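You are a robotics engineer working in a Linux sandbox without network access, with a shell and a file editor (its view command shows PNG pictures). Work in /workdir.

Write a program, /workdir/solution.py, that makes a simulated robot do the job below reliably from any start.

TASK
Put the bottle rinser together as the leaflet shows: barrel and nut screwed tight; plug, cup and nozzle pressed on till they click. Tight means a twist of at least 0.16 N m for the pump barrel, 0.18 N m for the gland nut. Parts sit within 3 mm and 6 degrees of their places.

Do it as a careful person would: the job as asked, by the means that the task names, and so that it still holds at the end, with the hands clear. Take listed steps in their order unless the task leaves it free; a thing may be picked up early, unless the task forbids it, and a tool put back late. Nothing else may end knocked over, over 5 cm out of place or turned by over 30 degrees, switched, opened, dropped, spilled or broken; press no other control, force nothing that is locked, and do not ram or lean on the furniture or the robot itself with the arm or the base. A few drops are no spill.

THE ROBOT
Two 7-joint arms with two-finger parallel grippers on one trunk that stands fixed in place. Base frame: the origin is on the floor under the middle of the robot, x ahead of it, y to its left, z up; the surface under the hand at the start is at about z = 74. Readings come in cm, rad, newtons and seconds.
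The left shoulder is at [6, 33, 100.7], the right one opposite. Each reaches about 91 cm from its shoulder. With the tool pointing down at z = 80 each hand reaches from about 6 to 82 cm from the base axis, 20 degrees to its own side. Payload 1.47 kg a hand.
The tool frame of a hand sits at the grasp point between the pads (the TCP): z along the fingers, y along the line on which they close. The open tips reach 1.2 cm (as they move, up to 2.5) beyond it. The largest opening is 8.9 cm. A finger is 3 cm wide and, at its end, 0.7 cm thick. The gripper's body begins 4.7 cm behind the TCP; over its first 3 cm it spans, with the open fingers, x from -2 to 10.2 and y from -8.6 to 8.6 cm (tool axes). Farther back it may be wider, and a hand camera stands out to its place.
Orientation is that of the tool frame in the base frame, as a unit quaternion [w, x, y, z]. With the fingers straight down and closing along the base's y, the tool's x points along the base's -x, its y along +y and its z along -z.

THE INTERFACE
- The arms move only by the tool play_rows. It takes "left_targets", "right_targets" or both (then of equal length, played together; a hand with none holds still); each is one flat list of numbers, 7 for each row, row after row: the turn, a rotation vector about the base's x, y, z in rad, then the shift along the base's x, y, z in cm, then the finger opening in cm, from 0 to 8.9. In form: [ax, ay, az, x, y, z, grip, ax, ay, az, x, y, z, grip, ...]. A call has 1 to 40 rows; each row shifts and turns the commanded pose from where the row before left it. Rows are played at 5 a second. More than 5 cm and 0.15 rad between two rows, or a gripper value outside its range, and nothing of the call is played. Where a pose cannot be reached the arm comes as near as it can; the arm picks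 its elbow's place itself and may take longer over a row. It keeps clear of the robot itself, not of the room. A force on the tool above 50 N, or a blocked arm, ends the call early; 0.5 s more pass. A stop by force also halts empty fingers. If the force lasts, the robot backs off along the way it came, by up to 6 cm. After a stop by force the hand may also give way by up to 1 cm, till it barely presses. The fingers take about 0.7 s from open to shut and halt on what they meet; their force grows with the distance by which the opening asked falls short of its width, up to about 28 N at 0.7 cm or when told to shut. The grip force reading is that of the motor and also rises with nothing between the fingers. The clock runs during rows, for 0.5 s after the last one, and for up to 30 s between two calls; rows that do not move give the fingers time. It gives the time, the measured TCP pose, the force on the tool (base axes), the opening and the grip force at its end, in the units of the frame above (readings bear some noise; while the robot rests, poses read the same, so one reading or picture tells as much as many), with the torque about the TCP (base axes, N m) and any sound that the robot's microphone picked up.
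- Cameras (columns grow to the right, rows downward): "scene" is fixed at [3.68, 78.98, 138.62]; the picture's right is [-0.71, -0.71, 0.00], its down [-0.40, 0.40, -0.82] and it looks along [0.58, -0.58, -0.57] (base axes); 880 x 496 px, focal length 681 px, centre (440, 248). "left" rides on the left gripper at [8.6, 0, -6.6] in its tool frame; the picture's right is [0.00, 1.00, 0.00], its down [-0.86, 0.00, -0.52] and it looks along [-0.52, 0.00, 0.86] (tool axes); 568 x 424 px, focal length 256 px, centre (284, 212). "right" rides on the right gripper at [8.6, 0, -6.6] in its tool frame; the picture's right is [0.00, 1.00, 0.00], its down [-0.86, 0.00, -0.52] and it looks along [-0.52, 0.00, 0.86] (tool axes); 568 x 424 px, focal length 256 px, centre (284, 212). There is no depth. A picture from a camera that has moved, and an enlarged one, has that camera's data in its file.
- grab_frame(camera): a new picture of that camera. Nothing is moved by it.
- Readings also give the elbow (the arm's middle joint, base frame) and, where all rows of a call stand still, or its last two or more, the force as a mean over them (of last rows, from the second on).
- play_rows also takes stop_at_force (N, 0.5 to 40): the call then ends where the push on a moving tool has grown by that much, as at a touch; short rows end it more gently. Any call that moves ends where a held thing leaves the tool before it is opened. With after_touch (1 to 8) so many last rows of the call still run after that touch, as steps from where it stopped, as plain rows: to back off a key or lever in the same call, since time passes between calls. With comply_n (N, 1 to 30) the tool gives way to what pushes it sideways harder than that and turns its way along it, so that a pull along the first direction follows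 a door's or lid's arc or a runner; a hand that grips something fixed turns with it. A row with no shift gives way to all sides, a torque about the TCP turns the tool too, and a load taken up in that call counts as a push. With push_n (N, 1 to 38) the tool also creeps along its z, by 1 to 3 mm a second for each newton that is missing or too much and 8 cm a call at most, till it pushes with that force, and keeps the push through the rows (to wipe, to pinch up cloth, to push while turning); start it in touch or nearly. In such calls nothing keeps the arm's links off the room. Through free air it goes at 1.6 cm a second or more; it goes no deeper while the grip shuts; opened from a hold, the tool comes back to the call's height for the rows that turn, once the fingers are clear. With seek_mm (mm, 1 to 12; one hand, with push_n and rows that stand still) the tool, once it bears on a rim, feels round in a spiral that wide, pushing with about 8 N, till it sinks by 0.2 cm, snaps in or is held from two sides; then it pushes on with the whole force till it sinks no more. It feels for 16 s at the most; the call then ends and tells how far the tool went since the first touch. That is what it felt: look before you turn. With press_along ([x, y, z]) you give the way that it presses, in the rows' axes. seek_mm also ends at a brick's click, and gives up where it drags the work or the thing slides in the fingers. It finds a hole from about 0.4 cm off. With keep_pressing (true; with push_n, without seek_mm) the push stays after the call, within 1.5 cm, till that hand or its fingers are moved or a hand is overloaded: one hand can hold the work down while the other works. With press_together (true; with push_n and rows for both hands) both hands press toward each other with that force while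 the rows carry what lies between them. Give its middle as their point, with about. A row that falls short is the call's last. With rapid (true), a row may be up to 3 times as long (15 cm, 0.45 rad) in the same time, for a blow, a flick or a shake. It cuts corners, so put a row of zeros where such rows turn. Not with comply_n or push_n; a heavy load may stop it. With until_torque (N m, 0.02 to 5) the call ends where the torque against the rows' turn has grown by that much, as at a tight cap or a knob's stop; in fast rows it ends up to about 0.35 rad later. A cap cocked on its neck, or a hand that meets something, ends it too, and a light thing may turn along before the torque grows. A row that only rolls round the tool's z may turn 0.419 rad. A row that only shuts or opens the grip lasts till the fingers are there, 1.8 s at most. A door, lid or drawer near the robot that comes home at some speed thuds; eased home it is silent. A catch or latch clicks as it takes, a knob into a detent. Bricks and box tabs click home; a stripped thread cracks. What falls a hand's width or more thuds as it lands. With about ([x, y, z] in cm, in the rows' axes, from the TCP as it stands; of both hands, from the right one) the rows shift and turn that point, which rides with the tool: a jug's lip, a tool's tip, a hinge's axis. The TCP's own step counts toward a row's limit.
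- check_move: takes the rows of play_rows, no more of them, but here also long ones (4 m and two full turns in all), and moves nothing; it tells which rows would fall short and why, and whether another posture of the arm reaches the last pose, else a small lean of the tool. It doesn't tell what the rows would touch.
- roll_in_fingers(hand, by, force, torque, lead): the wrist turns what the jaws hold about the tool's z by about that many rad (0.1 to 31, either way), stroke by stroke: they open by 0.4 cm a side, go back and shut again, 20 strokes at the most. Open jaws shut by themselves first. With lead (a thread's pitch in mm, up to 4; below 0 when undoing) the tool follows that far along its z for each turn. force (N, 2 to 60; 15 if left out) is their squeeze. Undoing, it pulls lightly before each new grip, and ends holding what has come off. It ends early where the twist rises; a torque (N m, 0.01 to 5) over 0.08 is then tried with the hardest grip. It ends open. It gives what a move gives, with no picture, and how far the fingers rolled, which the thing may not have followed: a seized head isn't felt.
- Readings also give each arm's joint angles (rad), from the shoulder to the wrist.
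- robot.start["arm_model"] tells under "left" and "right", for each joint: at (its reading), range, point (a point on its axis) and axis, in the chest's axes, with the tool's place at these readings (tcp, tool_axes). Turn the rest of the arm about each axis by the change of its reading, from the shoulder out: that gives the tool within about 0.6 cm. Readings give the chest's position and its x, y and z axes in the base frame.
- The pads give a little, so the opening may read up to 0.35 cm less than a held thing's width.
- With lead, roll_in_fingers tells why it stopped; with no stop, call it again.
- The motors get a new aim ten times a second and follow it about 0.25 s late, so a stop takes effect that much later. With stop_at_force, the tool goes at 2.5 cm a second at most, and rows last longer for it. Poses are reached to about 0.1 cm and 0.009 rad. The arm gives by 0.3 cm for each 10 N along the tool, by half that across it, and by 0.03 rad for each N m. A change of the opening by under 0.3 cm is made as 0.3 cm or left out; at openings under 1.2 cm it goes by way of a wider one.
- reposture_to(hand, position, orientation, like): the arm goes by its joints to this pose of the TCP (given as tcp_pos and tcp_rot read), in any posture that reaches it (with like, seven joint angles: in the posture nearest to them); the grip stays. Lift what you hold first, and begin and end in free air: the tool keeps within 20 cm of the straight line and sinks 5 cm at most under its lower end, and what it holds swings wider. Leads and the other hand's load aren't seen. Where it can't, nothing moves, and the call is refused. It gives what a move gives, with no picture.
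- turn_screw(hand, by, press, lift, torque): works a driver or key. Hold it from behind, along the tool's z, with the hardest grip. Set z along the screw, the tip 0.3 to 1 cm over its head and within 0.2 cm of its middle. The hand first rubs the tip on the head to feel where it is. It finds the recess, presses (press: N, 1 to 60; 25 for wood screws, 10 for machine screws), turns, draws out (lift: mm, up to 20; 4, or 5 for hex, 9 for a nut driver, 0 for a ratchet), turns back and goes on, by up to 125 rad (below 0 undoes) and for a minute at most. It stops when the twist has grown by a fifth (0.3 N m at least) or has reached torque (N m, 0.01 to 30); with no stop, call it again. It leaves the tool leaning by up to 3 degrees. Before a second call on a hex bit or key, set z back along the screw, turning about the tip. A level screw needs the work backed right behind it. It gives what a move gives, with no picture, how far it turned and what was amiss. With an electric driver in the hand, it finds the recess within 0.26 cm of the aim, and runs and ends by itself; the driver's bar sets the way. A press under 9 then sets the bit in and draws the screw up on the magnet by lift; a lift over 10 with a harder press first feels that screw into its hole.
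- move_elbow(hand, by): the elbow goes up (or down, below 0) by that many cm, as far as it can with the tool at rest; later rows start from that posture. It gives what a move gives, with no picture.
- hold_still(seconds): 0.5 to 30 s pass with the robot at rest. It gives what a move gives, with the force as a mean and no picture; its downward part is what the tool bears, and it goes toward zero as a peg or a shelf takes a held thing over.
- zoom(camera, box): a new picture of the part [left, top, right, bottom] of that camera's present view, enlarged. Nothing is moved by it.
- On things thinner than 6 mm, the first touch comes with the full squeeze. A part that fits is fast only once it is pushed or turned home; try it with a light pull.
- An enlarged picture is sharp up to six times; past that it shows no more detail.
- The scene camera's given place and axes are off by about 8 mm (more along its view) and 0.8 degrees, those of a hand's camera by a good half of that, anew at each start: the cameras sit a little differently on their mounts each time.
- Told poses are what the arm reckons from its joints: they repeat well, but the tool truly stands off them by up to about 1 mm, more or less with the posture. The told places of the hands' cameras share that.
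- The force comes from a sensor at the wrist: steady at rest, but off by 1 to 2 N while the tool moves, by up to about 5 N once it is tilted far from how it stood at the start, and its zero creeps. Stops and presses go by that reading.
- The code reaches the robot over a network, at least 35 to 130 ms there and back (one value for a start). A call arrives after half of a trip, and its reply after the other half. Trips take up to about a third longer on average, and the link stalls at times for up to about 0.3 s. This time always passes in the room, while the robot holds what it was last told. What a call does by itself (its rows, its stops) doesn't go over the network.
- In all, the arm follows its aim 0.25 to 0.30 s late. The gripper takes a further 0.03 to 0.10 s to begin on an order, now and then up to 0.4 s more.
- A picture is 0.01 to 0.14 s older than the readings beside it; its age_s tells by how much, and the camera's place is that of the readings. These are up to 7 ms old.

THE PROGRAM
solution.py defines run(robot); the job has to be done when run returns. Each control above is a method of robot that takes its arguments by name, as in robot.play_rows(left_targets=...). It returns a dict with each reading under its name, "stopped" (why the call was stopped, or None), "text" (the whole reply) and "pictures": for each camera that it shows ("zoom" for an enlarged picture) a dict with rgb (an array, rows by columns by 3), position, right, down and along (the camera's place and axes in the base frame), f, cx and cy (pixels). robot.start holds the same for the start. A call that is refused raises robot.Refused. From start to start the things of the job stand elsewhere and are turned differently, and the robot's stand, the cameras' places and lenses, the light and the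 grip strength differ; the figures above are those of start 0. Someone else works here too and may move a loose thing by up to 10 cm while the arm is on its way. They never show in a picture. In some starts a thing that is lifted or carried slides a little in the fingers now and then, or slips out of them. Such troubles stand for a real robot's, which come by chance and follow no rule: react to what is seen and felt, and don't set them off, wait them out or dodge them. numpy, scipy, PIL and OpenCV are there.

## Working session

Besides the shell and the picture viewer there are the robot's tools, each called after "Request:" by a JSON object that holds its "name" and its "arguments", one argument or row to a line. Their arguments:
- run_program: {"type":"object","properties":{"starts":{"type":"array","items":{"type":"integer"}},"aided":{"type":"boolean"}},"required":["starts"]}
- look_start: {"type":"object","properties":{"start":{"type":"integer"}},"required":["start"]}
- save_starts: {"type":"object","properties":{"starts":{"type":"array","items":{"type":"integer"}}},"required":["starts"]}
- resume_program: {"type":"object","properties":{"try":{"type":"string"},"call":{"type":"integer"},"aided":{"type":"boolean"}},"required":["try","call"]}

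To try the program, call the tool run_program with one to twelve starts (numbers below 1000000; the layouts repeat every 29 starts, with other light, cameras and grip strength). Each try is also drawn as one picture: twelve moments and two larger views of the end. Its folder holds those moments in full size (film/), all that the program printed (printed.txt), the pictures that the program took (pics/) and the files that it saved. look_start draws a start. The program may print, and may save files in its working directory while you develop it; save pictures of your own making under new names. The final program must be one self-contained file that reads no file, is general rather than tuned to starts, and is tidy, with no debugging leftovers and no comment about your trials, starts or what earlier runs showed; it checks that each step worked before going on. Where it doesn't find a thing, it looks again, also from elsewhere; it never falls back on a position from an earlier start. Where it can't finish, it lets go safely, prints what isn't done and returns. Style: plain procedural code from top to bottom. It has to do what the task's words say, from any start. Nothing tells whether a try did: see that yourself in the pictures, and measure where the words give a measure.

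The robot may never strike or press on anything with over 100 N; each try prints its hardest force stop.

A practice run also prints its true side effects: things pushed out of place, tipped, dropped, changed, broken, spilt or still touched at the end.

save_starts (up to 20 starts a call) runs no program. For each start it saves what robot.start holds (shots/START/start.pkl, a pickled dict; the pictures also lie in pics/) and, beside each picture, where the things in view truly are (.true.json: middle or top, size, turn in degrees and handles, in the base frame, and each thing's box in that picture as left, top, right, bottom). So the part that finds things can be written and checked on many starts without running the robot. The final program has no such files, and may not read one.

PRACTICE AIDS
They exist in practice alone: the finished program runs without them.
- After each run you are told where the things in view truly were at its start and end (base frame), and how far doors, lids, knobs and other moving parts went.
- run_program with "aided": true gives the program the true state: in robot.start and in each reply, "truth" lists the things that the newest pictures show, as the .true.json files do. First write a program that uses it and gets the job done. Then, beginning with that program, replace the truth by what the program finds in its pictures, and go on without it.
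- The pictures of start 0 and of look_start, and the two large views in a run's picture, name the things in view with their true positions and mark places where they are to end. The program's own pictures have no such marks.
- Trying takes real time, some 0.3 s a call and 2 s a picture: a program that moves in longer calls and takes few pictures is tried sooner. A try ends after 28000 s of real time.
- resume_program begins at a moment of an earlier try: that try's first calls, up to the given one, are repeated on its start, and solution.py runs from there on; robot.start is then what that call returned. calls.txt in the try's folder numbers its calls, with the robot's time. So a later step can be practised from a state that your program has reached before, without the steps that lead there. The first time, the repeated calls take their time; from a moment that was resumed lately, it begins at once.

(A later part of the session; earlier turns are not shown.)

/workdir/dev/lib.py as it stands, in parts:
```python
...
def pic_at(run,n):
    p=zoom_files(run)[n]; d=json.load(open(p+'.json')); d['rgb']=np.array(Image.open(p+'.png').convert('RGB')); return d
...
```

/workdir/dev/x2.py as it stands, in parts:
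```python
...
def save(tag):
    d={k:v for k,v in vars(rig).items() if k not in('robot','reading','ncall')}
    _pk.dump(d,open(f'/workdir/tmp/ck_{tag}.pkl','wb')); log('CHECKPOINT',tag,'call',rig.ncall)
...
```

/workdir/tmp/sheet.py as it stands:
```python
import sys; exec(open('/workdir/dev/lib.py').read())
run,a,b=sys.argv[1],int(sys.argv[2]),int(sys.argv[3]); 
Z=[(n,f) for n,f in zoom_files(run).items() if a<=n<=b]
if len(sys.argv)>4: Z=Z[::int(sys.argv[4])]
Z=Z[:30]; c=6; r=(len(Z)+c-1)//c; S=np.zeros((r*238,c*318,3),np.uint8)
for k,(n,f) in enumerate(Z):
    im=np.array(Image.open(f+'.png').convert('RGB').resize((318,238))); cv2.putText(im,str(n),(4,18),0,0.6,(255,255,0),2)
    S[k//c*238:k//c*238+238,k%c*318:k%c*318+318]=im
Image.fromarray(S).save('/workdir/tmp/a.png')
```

```bash
cd /workdir && cat dev/lib.py; ls runs/069_start157 | head; wc -l runs/069_start157/calls.txt runs/069_start138/calls.txt; tail -75 runs/069_start157/calls.txt | cut -c1-200; ls runs/069_start157/pics | tail -40
```

```text
import sys,glob,json,pickle
for f in sorted(x[9:] for x in glob.glob('/workdir/src/*.py'))+['dev/tools.py']: exec(compile(open('/workdir/'+f).read(),f,'exec'))
NAMES={'rinser bowl':'bowl','strainer ring':'strainer','seal ring':'seal','valve ball':'ball','spring':'spring','plunger':'plunger','guide bush':'bush','drip grid':'grid','drain plug':'plug','pump barrel':'barrel','gland nut':'nut','bottle cup':'cup','spray nozzle':'nozzle'}
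STARTS=(0,1,2,3,5,6,7,8,9,10,11,12,13,15)
def dataset(s,calibrated=True):
    d=pickle.load(open(f'/workdir/data/sv/{s}.pkl','rb'))
    D=SimpleNamespace(s=s,wide=[SimpleNamespace(**v) for v in d['views']],close={n:[SimpleNamespace(**v) for v in vs] for n,vs in d['close'].items()},truth={NAMES.get(k,k):t for k,t in d['truth'].items()},mount=d['mount'],start=d['start'],pictures=d['pictures'])
    if calibrated:
        D.mount=pickle.load(open(f'/workdir/data/sv/m{s}.pkl','rb'))
        for v in D.wide+sum(D.close.values(),[]): v.camera=v.tool@D.mount[v.hand]
    D.upright={n:frame([*t['centre'][:2],t['foot_top_z'][0]]) for n,t in D.truth.items() if n in SECTIONS and t['tilt']==0}
    return D
import gzip
rig.mishaps=0
def restore(run,step):
    vars(rig).update(pickle.load(gzip.open(f'/workdir/runs/{run}/ck_{step}.pkl')))
def views_in(path): return [SimpleNamespace(**v) for v in pickle.load(open(path,'rb'))]
import re,os,functools
from PIL import Image
@functools.cache
def zoom_files(run):
    calls=[int(l.split()[0]) for l in open(f'/workdir/runs/{run}/calls.txt') if l.split()[-1]=='zoom']
    return dict(zip(calls,sorted((f[:-4] for f in glob.glob(f'/workdir/runs/{run}/pics/*_zoom.png')),key=lambda f:int(f.split('/')[-1][:-5]))))
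def pic_at(run,n):
    p=zoom_files(run)[n]; d=json.load(open(p+'.json')); d['rgb']=np.array(Image.open(p+'.png').convert('RGB')); return d
@functools.cache
def mounts_of(run):
    off={}; mount=None
    for f in glob.glob(f'/workdir/runs/{run}/ck_*.pkl'):
        d=pickle.load(gzip.open(f)); step=f.split('ck_')[1][:-4]; h=d['working']
        n=int(re.findall(r'#(\d+)\] == \w+ '+step,open(f'/workdir/runs/{run}/log.txt').read())[-1])
        if step!='bowl': mount=d['mount']
        if n in zoom_files(run) and h:
            c=camera_pose(pic_at(run,n)); off[h]=inverse(frame(d['reading'][h+'_tcp_pos'],c[:3,:3]@CAMERA_AXES.T))@c
    return off,mount
def view_at(run,n,hand,opening=8.9):
    off,mount=mounts_of(run); p=pic_at(run,n); tool=camera_pose(p)@inverse(off[hand])
    return SimpleNamespace(hand=hand,rgb=p['rgb'],f=p['f'],blurred={},tool=tool,centre=np.array([p['cx'],p['cy']])-0.5,camera=tool@mount[hand],opening=opening)
def zooms_before(run,n,k=2):
    return [m for m in range(n-12,n+1) if m in zoom_files(run)][-k:]
def P(T): return f'{T[:3,3].round(2)} t{np.degrees(tilt_of(T)):.1f}'
def first_survey(run):
    calls=sorted(zoom_files(run))[:20]; V=[]
    for k in range(5):
        t=[view_at(run,n,'left' if k<3 else 'right') for n in calls[4*k:4*k+4]]
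        t[0].rgb=np.vstack([np.hstack([x.rgb for x in t[j:j+2]]) for j in (0,2)]); V.append(t[0])
    return V
rig.leeway=1.2
calls.txt
film
film.png
pics
printed.txt
solution.py
  806 runs/069_start157/calls.txt
  969 runs/069_start138/calls.txt
 1775 total
732 1156.0 s zoom
733 1156.1 s zoom
734 1156.2 s zoom
735 1158.5 s play_rows
736 1159.7 s hold_still
737 1159.8 s zoom
738 1159.9 s zoom
739 1160.0 s zoom
740 1160.2 s zoom
741 1162.5 s play_rows
742 1163.6 s hold_still
743 1163.7 s zoom
744 1163.9 s zoom
745 1164.0 s zoom
746 1164.1 s zoom
747 1168.6 s play_rows
748 1172.7 s play_rows
749 1173.9 s hold_still
750 1174.0 s zoom
751 1174.1 s zoom
752 1174.3 s zoom
753 1174.4 s zoom
754 1176.7 s play_rows
755 1177.8 s hold_still
756 1178.0 s zoom
757 1178.1 s zoom
758 1178.2 s zoom
759 1178.4 s zoom
760 1184.4 s play_rows
761 1185.5 s hold_still
762 1185.6 s zoom
763 1188.8 s play_rows
764 1189.9 s hold_still
765 1190.0 s zoom
766 1205.9 s play_rows
767 1209.2 s play_rows
768 1210.3 s hold_still
769 1210.4 s zoom
770 1214.0 s play_rows
771 1215.1 s hold_still
772 1215.2 s zoom
773 1218.8 s play_rows
774 1219.9 s hold_still
775 1220.0 s zoom
776 1223.5 s play_rows
777 1224.7 s hold_still
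778 1224.8 s zoom
779 1227.9 s play_rows
780 1229.0 s hold_still
781 1229.2 s zoom
782 1232.3 s play_rows
783 1233.4 s hold_still
784 1233.5 s zoom
785 1235.9 s play_rows
786 1237.1 s hold_still
787 1237.2 s zoom
788 1240.3 s play_rows
789 1241.5 s hold_still
790 1241.6 s zoom
791 1243.2 s play_rows
792 1244.3 s hold_still
793 1244.4 s zoom
794 1247.5 s play_rows
795 1248.6 s hold_still
796 1248.8 s zoom
797 1251.1 s play_rows
798 1252.2 s hold_still
799 1252.3 s zoom
800 1255.4 s play_rows
801 1256.6 s hold_still
802 1256.7 s zoom
803 1258.7 s hold_still
804 1259.7 s play_rows
805 1260.5 s play_rows
806 1266.0 s play_rows
807_zoom.json
807_zoom.png
808_zoom.json
808_zoom.png
811_zoom.json
811_zoom.png
812_zoom.json
812_zoom.png
813_zoom.json
813_zoom.png
814_zoom.json
814_zoom.png
817_zoom.json
817_zoom.png
820_zoom.json
820_zoom.png
825_zoom.json
825_zoom.png
828_zoom.json
828_zoom.png
831_zoom.json
831_zoom.png
834_zoom.json
834_zoom.png
837_zoom.json
837_zoom.png
840_zoom.json
840_zoom.png
843_zoom.json
843_zoom.png
846_zoom.json
846_zoom.png
849_zoom.json
849_zoom.png
852_zoom.json
852_zoom.png
855_zoom.json
855_zoom.png
858_zoom.json
858_zoom.png
```

```bash
cd /workdir && python3 tmp/sheet.py 069_start157 560 700 && cp tmp/a.png tmp/a157.png && python3 tmp/sheet.py 069_start138 150 420 && cp tmp/a.png tmp/a138.png; awk '{printf "%s:%s:%s ", $1,$2,$4}' runs/069_start157/calls.txt | tr ' ' '\n' | sed -n 590,680p | tr '\n' ' '
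```

```text
590:943.0:zoom 591:943.2:zoom 592:945.5:play_rows 593:946.6:hold_still 594:946.8:zoom 595:946.9:zoom 596:947.1:zoom 597:947.2:zoom 598:951.1:play_rows 599:955.0:play_rows 600:956.1:hold_still 601:956.2:zoom 602:956.4:zoom 603:956.5:zoom 604:956.7:zoom 605:959.0:play_rows 606:960.1:hold_still 607:960.2:zoom 608:960.4:zoom 609:960.5:zoom 610:960.7:zoom 611:963.9:play_rows 612:965.0:play_rows 613:966.1:hold_still 614:966.2:zoom 615:970.0:play_rows 616:971.1:hold_still 617:971.2:zoom 618:982.1:play_rows 619:983.2:hold_still 620:983.3:zoom 621:986.8:play_rows 622:988.0:hold_still 623:988.1:zoom 624:993.5:play_rows 625:994.7:hold_still 626:994.8:zoom 627:999.1:play_rows 628:1000.3:hold_still 629:1000.4:zoom 630:1005.0:play_rows 631:1008.1:play_rows 632:1009.3:hold_still 633:1009.4:zoom 634:1012.9:play_rows 635:1014.0:hold_still 636:1014.1:zoom 637:1018.8:play_rows 638:1020.0:hold_still 639:1020.1:zoom 640:1023.6:play_rows 641:1024.7:hold_still 642:1024.8:zoom 643:1026.7:play_rows 644:1027.9:hold_still 645:1028.0:zoom 646:1031.7:play_rows 647:1032.8:hold_still 648:1032.9:zoom 649:1035.5:play_rows 650:1036.6:hold_still 651:1036.8:zoom 652:1040.5:play_rows 653:1041.6:hold_still 654:1041.8:zoom 655:1045.8:play_rows 656:1046.9:hold_still 657:1047.0:zoom 658:1047.2:zoom 659:1047.3:zoom 660:1047.5:zoom 661:1049.8:play_rows 662:1050.9:hold_still 663:1051.0:zoom 664:1051.1:zoom 665:1051.3:zoom 666:1051.4:zoom 667:1053.7:play_rows 668:1054.8:hold_still 669:1055.0:zoom 670:1055.1:zoom 671:1055.2:zoom 672:1055.4:zoom 673:1059.8:play_rows 674:1064.2:play_rows 675:1065.3:hold_still 676:1065.4:zoom 677:1065.5:zoom 678:1065.7:zoom 679:1065.8:zoom 680:1068.1:play_rows 
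```

View /workdir/tmp/a157.png

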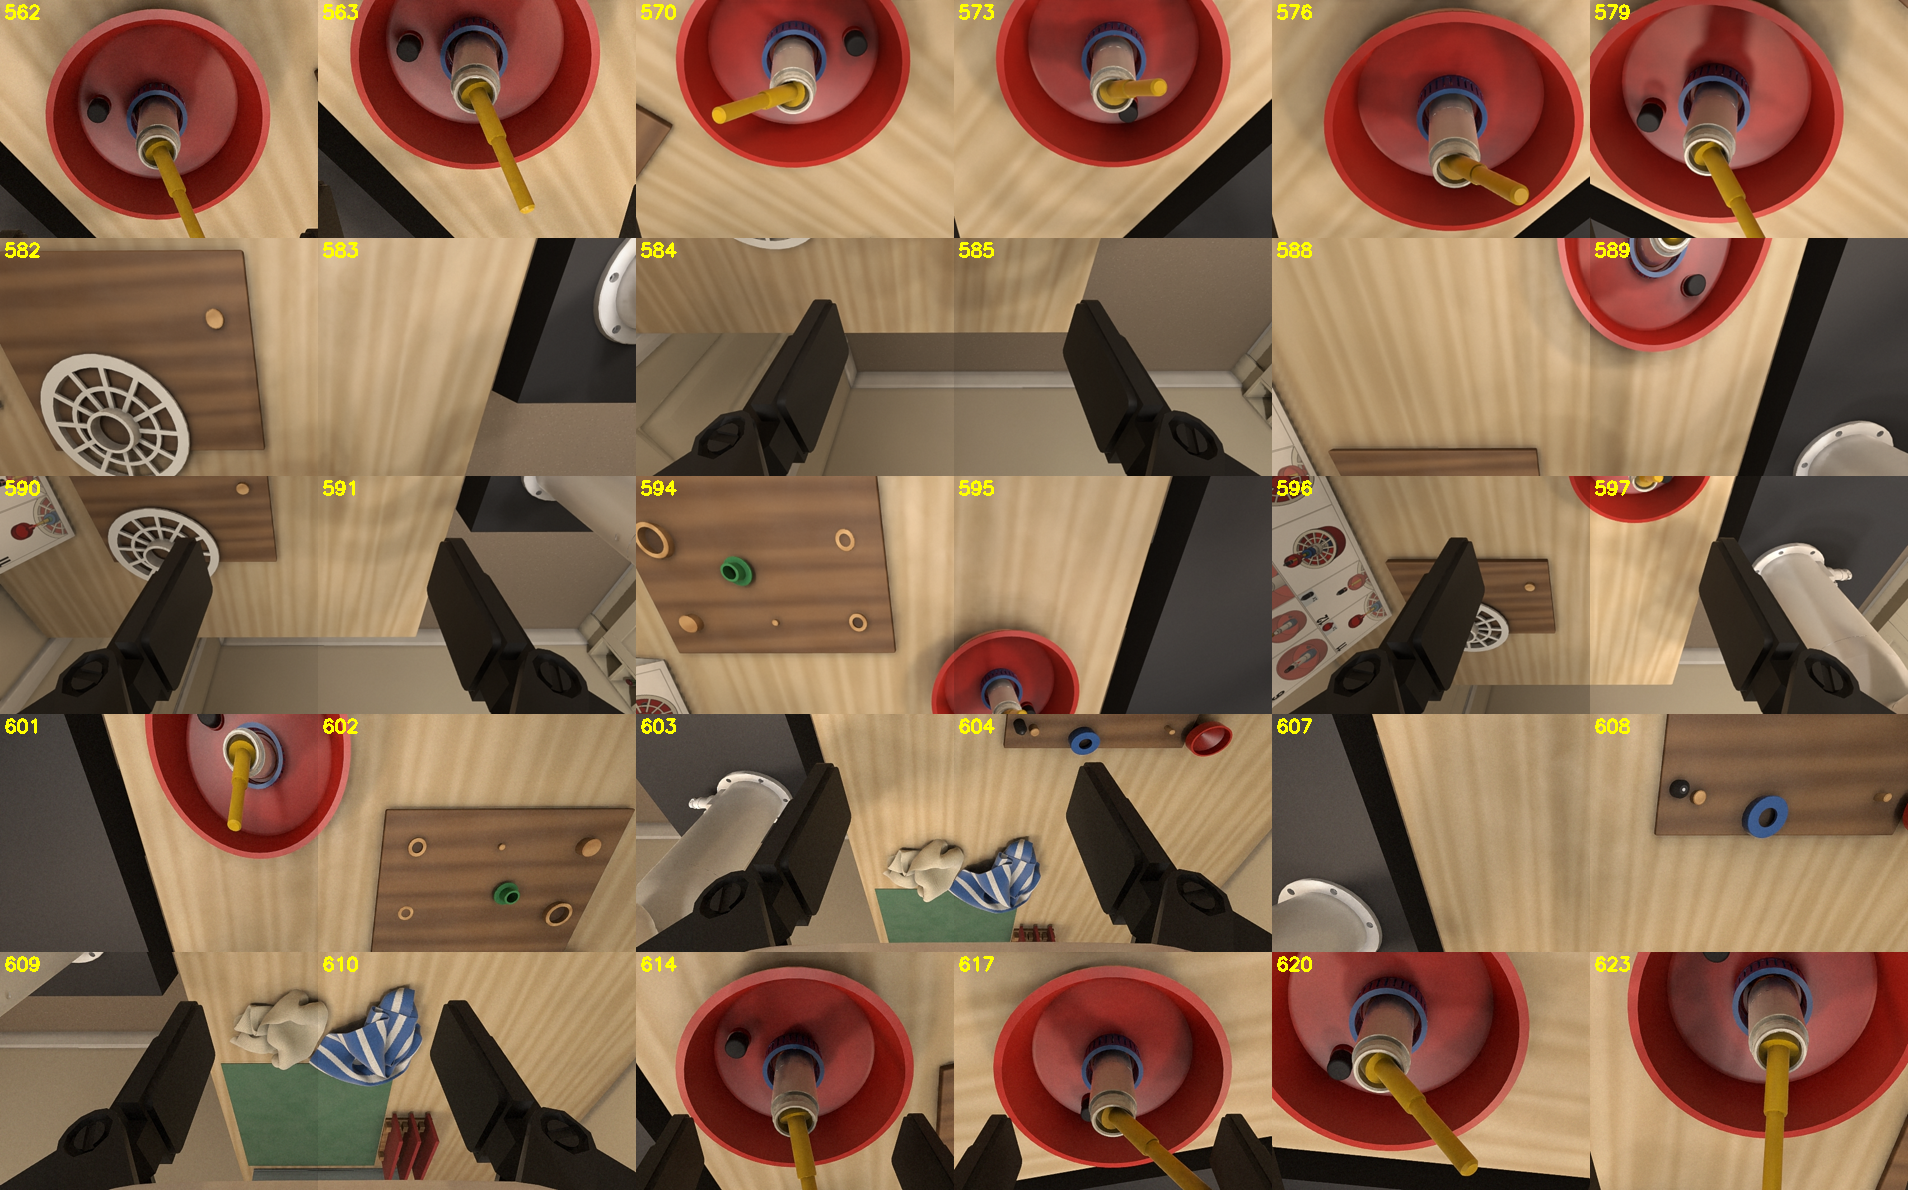

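View /workdir/tmp/a138.png

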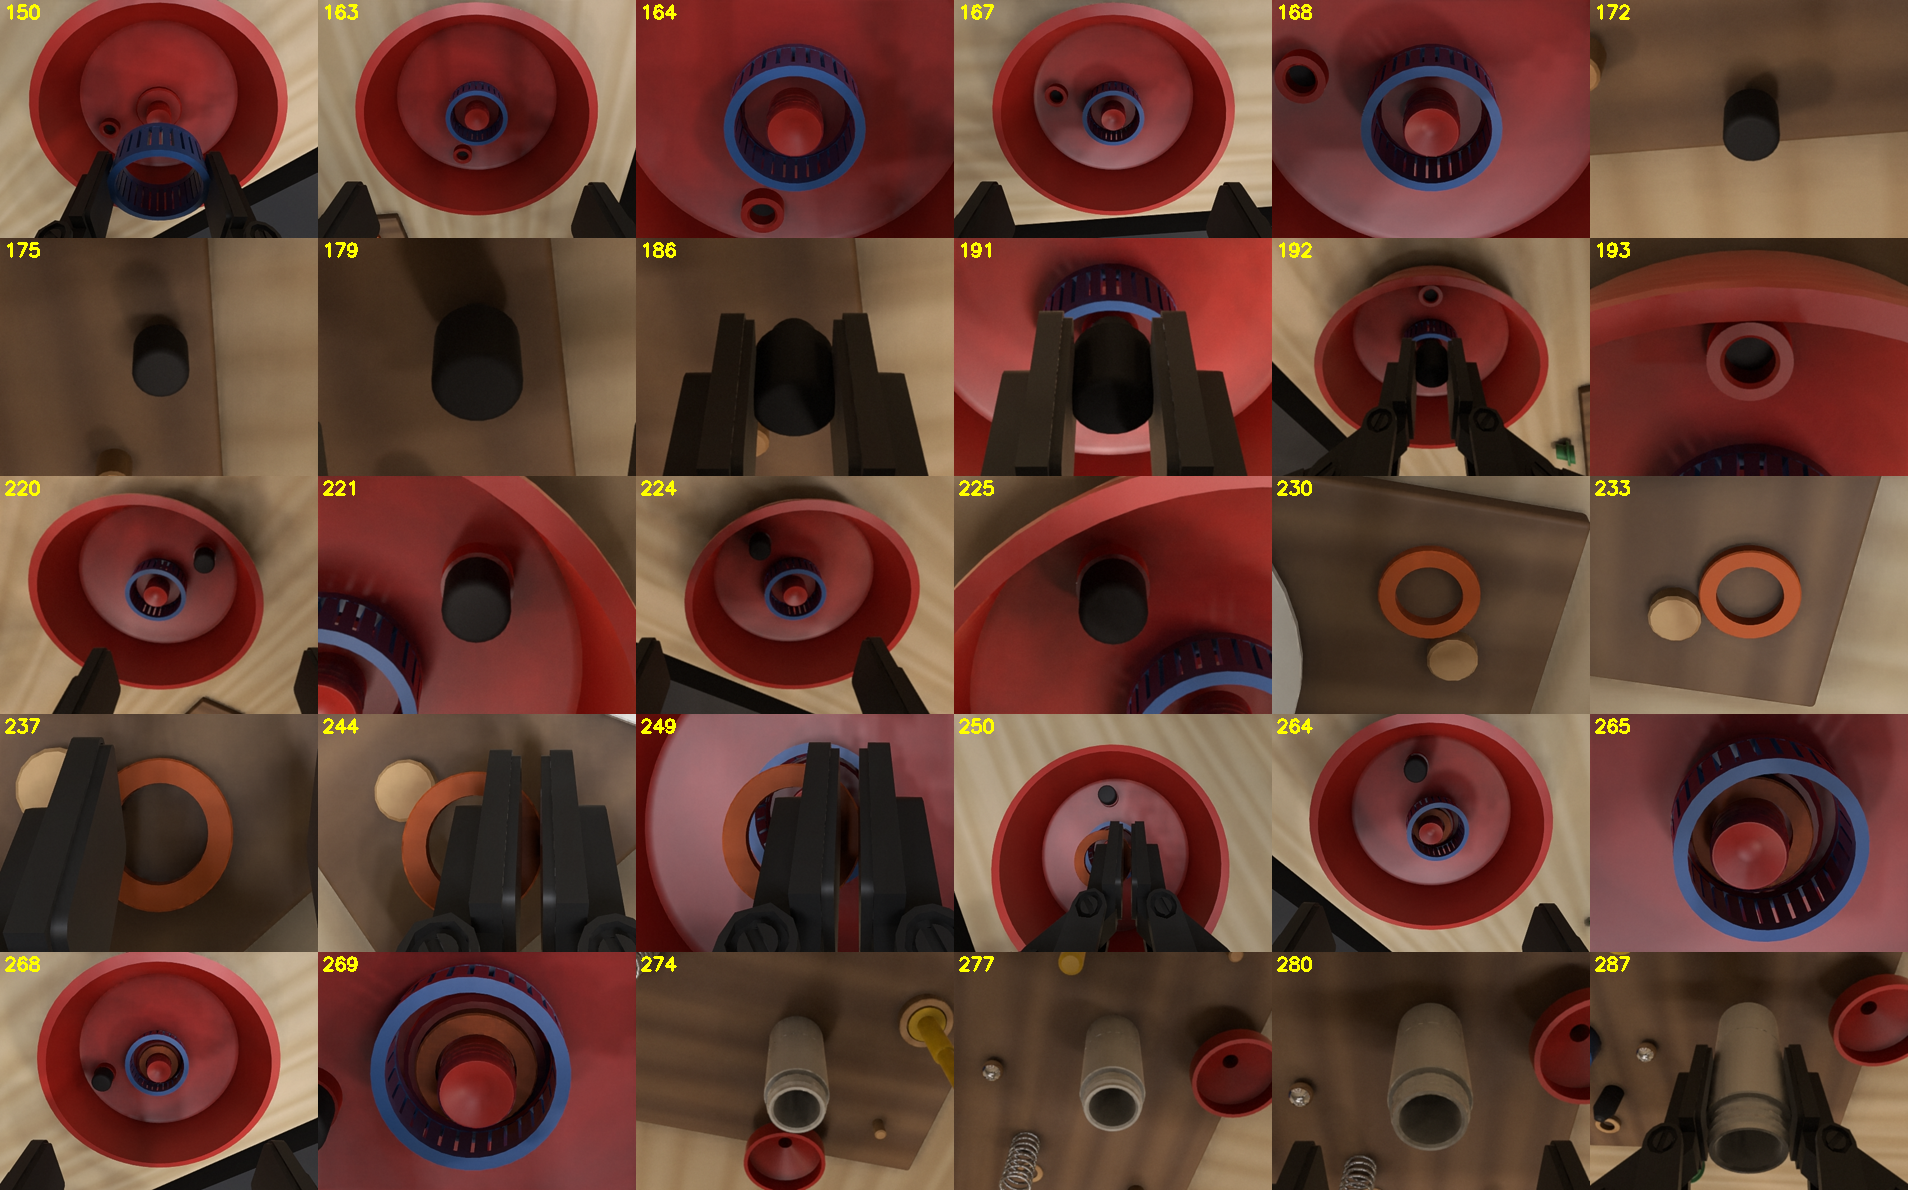

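```bash
cd /workdir && python3 tmp/sheet.py 069_start157 490 570 && cp tmp/a.png tmp/a157.png; sed -n 520,565p runs/069_start157/calls.txt | tr '\n' ';'; echo; sed -n 244,268p runs/069_start138/calls.txt | tr '\n' ';'; cat > tmp/m1.py <<'E'
exec(open('/workdir/dev/lib.py').read())
run='069_start138'
ims=[pic_at(run,n)['rgb'] for n in (249,250,264,265,268,269)]
S=np.vstack([np.hstack([cv2.resize(i,(636,476)) for i in ims[k:k+3]]) for k in (0,3)])
Image.fromarray(S).save('/workdir/tmp/b.png')
E
python3 tmp/m1.py; cat src/a_head* | sed -n 1,182p
```

```text
520 839.2 s zoom;521 843.1 s play_rows;522 844.2 s hold_still;523 844.3 s zoom;524 850.6 s play_rows;525 851.8 s hold_still;526 851.9 s zoom;527 857.5 s play_rows;528 858.4 s play_rows;529 859.6 s hold_still;530 859.7 s zoom;531 861.0 s play_rows;532 863.9 s play_rows;533 865.1 s hold_still;534 866.4 s play_rows;535 867.9 s play_rows;536 869.0 s hold_still;537 869.1 s zoom;538 871.1 s play_rows;539 876.0 s play_rows;540 877.2 s hold_still;541 877.3 s zoom;542 878.1 s zoom;543 878.4 s zoom;544 879.5 s play_rows;545 882.1 s play_rows;546 883.0 s play_rows;547 884.1 s hold_still;548 885.2 s play_rows;549 886.4 s hold_still;550 888.0 s play_rows;551 889.1 s hold_still;552 890.4 s play_rows;553 891.7 s play_rows;554 892.8 s play_rows;555 893.8 s play_rows;556 897.3 s play_rows;557 898.4 s hold_still;558 898.5 s zoom;559 898.7 s zoom;560 903.0 s play_rows;561 904.2 s hold_still;562 904.3 s zoom;563 904.5 s zoom;564 906.4 s hold_still;565 907.2 s play_rows;
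244 386.0 s zoom;245 387.4 s play_rows;246 390.3 s play_rows;247 391.3 s play_rows;248 392.5 s hold_still;249 392.6 s zoom;250 392.8 s zoom;251 393.8 s play_rows;252 396.5 s play_rows;253 397.4 s play_rows;254 398.5 s hold_still;255 399.6 s play_rows;256 400.7 s hold_still;257 401.8 s play_rows;258 402.9 s hold_still;259 404.2 s play_rows;260 405.3 s play_rows;261 406.3 s play_rows;262 409.4 s play_rows;263 410.5 s hold_still;264 410.6 s zoom;265 410.8 s zoom;266 414.3 s play_rows;267 415.5 s hold_still;268 415.6 s zoom;"""Puts the bottle rinser together in the order of its leaflet.

Lengths are in cm, angles in rad, forces in N. A pose is a 4 x 4 matrix; a part's pose has its
origin in the middle of its foot and its z along its axis.
"""
import heapq
from functools import cache
from itertools import chain, islice, permutations
from types import SimpleNamespace

import cv2
import numpy as np
from scipy.spatial.transform import Rotation

HANDS = ("left", "right")
SIDE = {"left": 1, "right": -1}
UP = np.array([0.0, 0.0, 1.0])
OPEN = 8.9
TABLE = 74.0
CAMERA_AXES = Rotation.from_euler("zy", [90, -31.146], degrees=True).as_matrix()

# Sections of the parts as (radius, height), running counter-clockwise round the material.
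SECTIONS = {
    "bowl": [(0, 0), (.5, 0), (.5, .3), (7.3, .3), (7.78, .8), (8.68, 5.7), (8.98, 5.7), (8.98, 6), (8.38, 6),
             (7.45, 1.0), (7.2, .8), (2.2, .8), (2.2, 1.22), (2.07, 1.35), (1.09, 1.35),
             (1.09, 3.15), (1.03, 3.2), (0, 2.8)],
    "drain": [(.6, 0), (1, 0), (1, .8), (.7, .8), (.6, .7)],
    "strainer": [(2.305, 0), (2.695, 0), (2.695, 2.4), (2.305, 2.4)],
    "plug": [(0, 0), (.48, 0), (.565, .1), (.565, .7), (.898, .7), (.898, 2.29), (.82, 2.37),
             (0, 2.37)],
    "seal": [(1.193, 0), (1.798, 0), (1.798, .45), (1.745, .5), (1.193, .5)],
    "barrel": [(1.16, 0), (1.71, 0), (1.71, 2.3), (1.71, 6.22), (1.42, 6.22), (1.42, 7.5),
               (1.27, 7.5), (1.16, 7.39)],
    "ball": [(.7 * np.sin(a), .7 - .7 * np.cos(a)) for a in np.linspace(0, np.pi, 7)],
    "spring": [(.9, 0), (1.075, 0), (1.075, 4.5), (.9, 4.5)],
    "plunger": [(0, 0), (1.11, 0), (1.11, .87), (.598, .87), (.598, 4.7), (.445, 4.7),
                (.445, 9.38), (.32, 9.48), (0, 9.48)],
    "bush": [(.665, 0), (1.112, 0), (1.112, .6), (1.456, .6), (1.456, .81), (1.405, .86),
             (.905, .86), (.905, 2.13), (.855, 2.18), (.665, 2.18)],
    "nut": [(1.69, 0), (2.05, 0), (2.103, 1.53), (2.05, 1.58), (.975, 1.58), (.975, 1.23),
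            (1.57, 1.23), (1.57, .19)],
    "grid": [(7.56, 0), (8.2, 0), (8.2, .6), (8.96, .6), (8.96, .93), (7.56, .93)],
    "hub": [(2.34, .6), (2.75, .6), (2.75, 2.38), (2.34, 2.38)],
    "cup": [(.49, 0), (.955, 0), (.955, 1.2), (2.703, 2.41), (2.703, 3.62), (2.446, 3.62),
            (2.446, 2.58), (.49, 1.41)],
    "nozzle": [(0, 0), (.853, 0), (.853, 1.77), (.4, 2.6), (.149, 2.6), (0, 2.6)],
}
SECTIONS = {name: np.array(s + s[:1], float).round(4) for name, s in SECTIONS.items()}

COLOURS = {"bowl": "red", "cup": "red", "seal": "orange", "plunger": "yellow", "bush": "green",
           "strainer": "blue", "nut": "blue", "plug": "black", "nozzle": "black", "grid": "white",
           "barrel": "white", "spring": "steel", "ball": "steel"}
BOARDS = {"pump board": (28, 25), "grid board": (29, 22)}
# The boards' pegs and rings as (x, y, radius, height, radius of the hole).
PEGS = {"pump board": [(10, 8.5, 1, 1.15, 0), (10, 0, 1.61, .85, 1.2), (10, -8.5, .4, 1.4, 0),
                       (0, 8.5, .3, .5, 0), (-10, 8.5, 1.03, .5, .63), (-10, 0, 1, .1, .6),
                       (-10, -8.5, .66, 1.4, 0)],
        "grid board": [(-10.85, -5, .93, .7, 0)]}
LEAFLET = np.array([(13.4, -21, 26.5), (0, -21, 0), (0, 21, 0), (13.4, 21, 26.5)])

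rig = SimpleNamespace()
inverse = np.linalg.inv


class Trouble(Exception):
    """A step did not work out."""


class Lost(Trouble):
    """A part is gone, so trying again is of no use."""


def things(but=None):
    """The parts whose places are known, as (name, pose)."""
    fitted = [(name, shifted(rig.bowl, shift)) for name, shift in rig.fitted.items()]
    return [(name, pose) for name, pose in [*rig.loose.items(), *fitted] if name != but]


# ---------------------------------------------------------------- geometry

def unit(vectors):
    return vectors / np.maximum(np.linalg.norm(vectors, axis=-1, keepdims=True), 1e-9)


def turn(vector):
    return cv2.Rodrigues(np.array(vector, float))[0]


def turn_vector(axes):
    return Rotation.from_matrix(axes).as_rotvec()


def frame(position=(0, 0, 0), axes=np.eye(3)):
    pose = np.eye(4)
    pose[:3, :3], pose[:3, 3] = axes, position
    return pose


def carry(pose, points):
    """Points given in the pose's frame, in the frame that the pose is given in."""
    return np.asarray(points, float) @ pose[:3, :3].T + pose[:3, 3]


def shifted(pose, shift):
    return frame(pose[:3, 3] + shift, pose[:3, :3])


def heading(azimuth):
    return np.array([np.cos(azimuth), np.sin(azimuth), 0.0])


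def tipped(axis):
    """The shortest turn that takes the vertical to this axis."""
    hinge = np.cross(UP, axis) + [1e-8, 0, 0]
    return turn(hinge / np.linalg.norm(hinge) * np.arccos(np.clip(axis[2], -1, 1)))


def tilt_of(pose):
    return np.arccos(np.clip(pose[2, 2], -1, 1))


@cache
def height_of(name):
    return SECTIONS["hub" if name == "grid" else name][:, 1].max()


def radius_of(name):
    return SECTIONS[name][:, 0].max()


@cache
def size_of(name):
    """The radius of a ball round the part."""
    return np.hypot(radius_of(name), height_of(name) / 2)


@cache
def surface_of(name, spacing):
    """Points all over the part, in its own frame."""
    section, rings = SECTIONS[name], []
    if name == "grid":
        section = np.r_[section[:-1], [(2.75, 0.93)], SECTIONS["hub"][2:]]
    for start, end in zip(section, section[1:]):
        count = int(np.linalg.norm(end - start) / spacing) + 1
        for radius, height in np.linspace(start, end, count, endpoint=False):
            angles = np.linspace(0, 2 * np.pi, int(6.3 * radius / spacing) + 1, endpoint=False)
            rings.append(np.c_[radius * np.cos(angles), radius * np.sin(angles), 0 * angles + height])
    return np.concatenate(rings)


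def rim_of(board):
    return np.array([(1, 1, 0), (-1, 1, 0), (-1, -1, 0), (1, -1, 0), (1, 1, 0)]) * [*BOARDS[board], 0] / 2


def middle_of(name, pose):
    return carry(pose, UP * height_of(name) / 2)


def lowest_of(name, pose):
    radii, heights = SECTIONS[name].T
    return pose[2, 3] + (heights * pose[2, 2] - radii * np.sin(tilt_of(pose))).min()


def pointing_down(position, yaw, pitch=0.0):
    """A tool pose with the fingers down; at yaw 0 the camera is on the robot's side."""
    return frame(position, turn(UP * yaw) @ turn([0, np.pi + pitch, 0]))


def tip_reach(opening):
    """How far the finger tips stand beyond the TCP; they swing on a parallel linkage."""
    return np.sqrt(5.5 ** 2 - (opening / 2 - 0.9) ** 2) - 3.0


def finger_boxes(opening):
    """Both fingers' pads, backs and links as (low corner, high corner) in the tool frame."""
    side, tip = opening / 2, tip_reach(opening)
    one = np.array([[(-1.5, side, tip - 3.9), (1.5, side + 0.7, tip)],
                    [(-0.9, side + 0.7, tip - 3.9), (0.9, side + 1.25, tip - 0.6)],
                    [(-1.6, side, -4.7), (1.6, side + 1.6, tip - 3.7)],
                    [(-1.6, side, -8.0), (1.6, 5.6 + 0.34 * opening, min(tip - 5.6, -3.6))]])
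    return np.concatenate([one, np.sort(one * [1, -1, 1], axis=1)])
```

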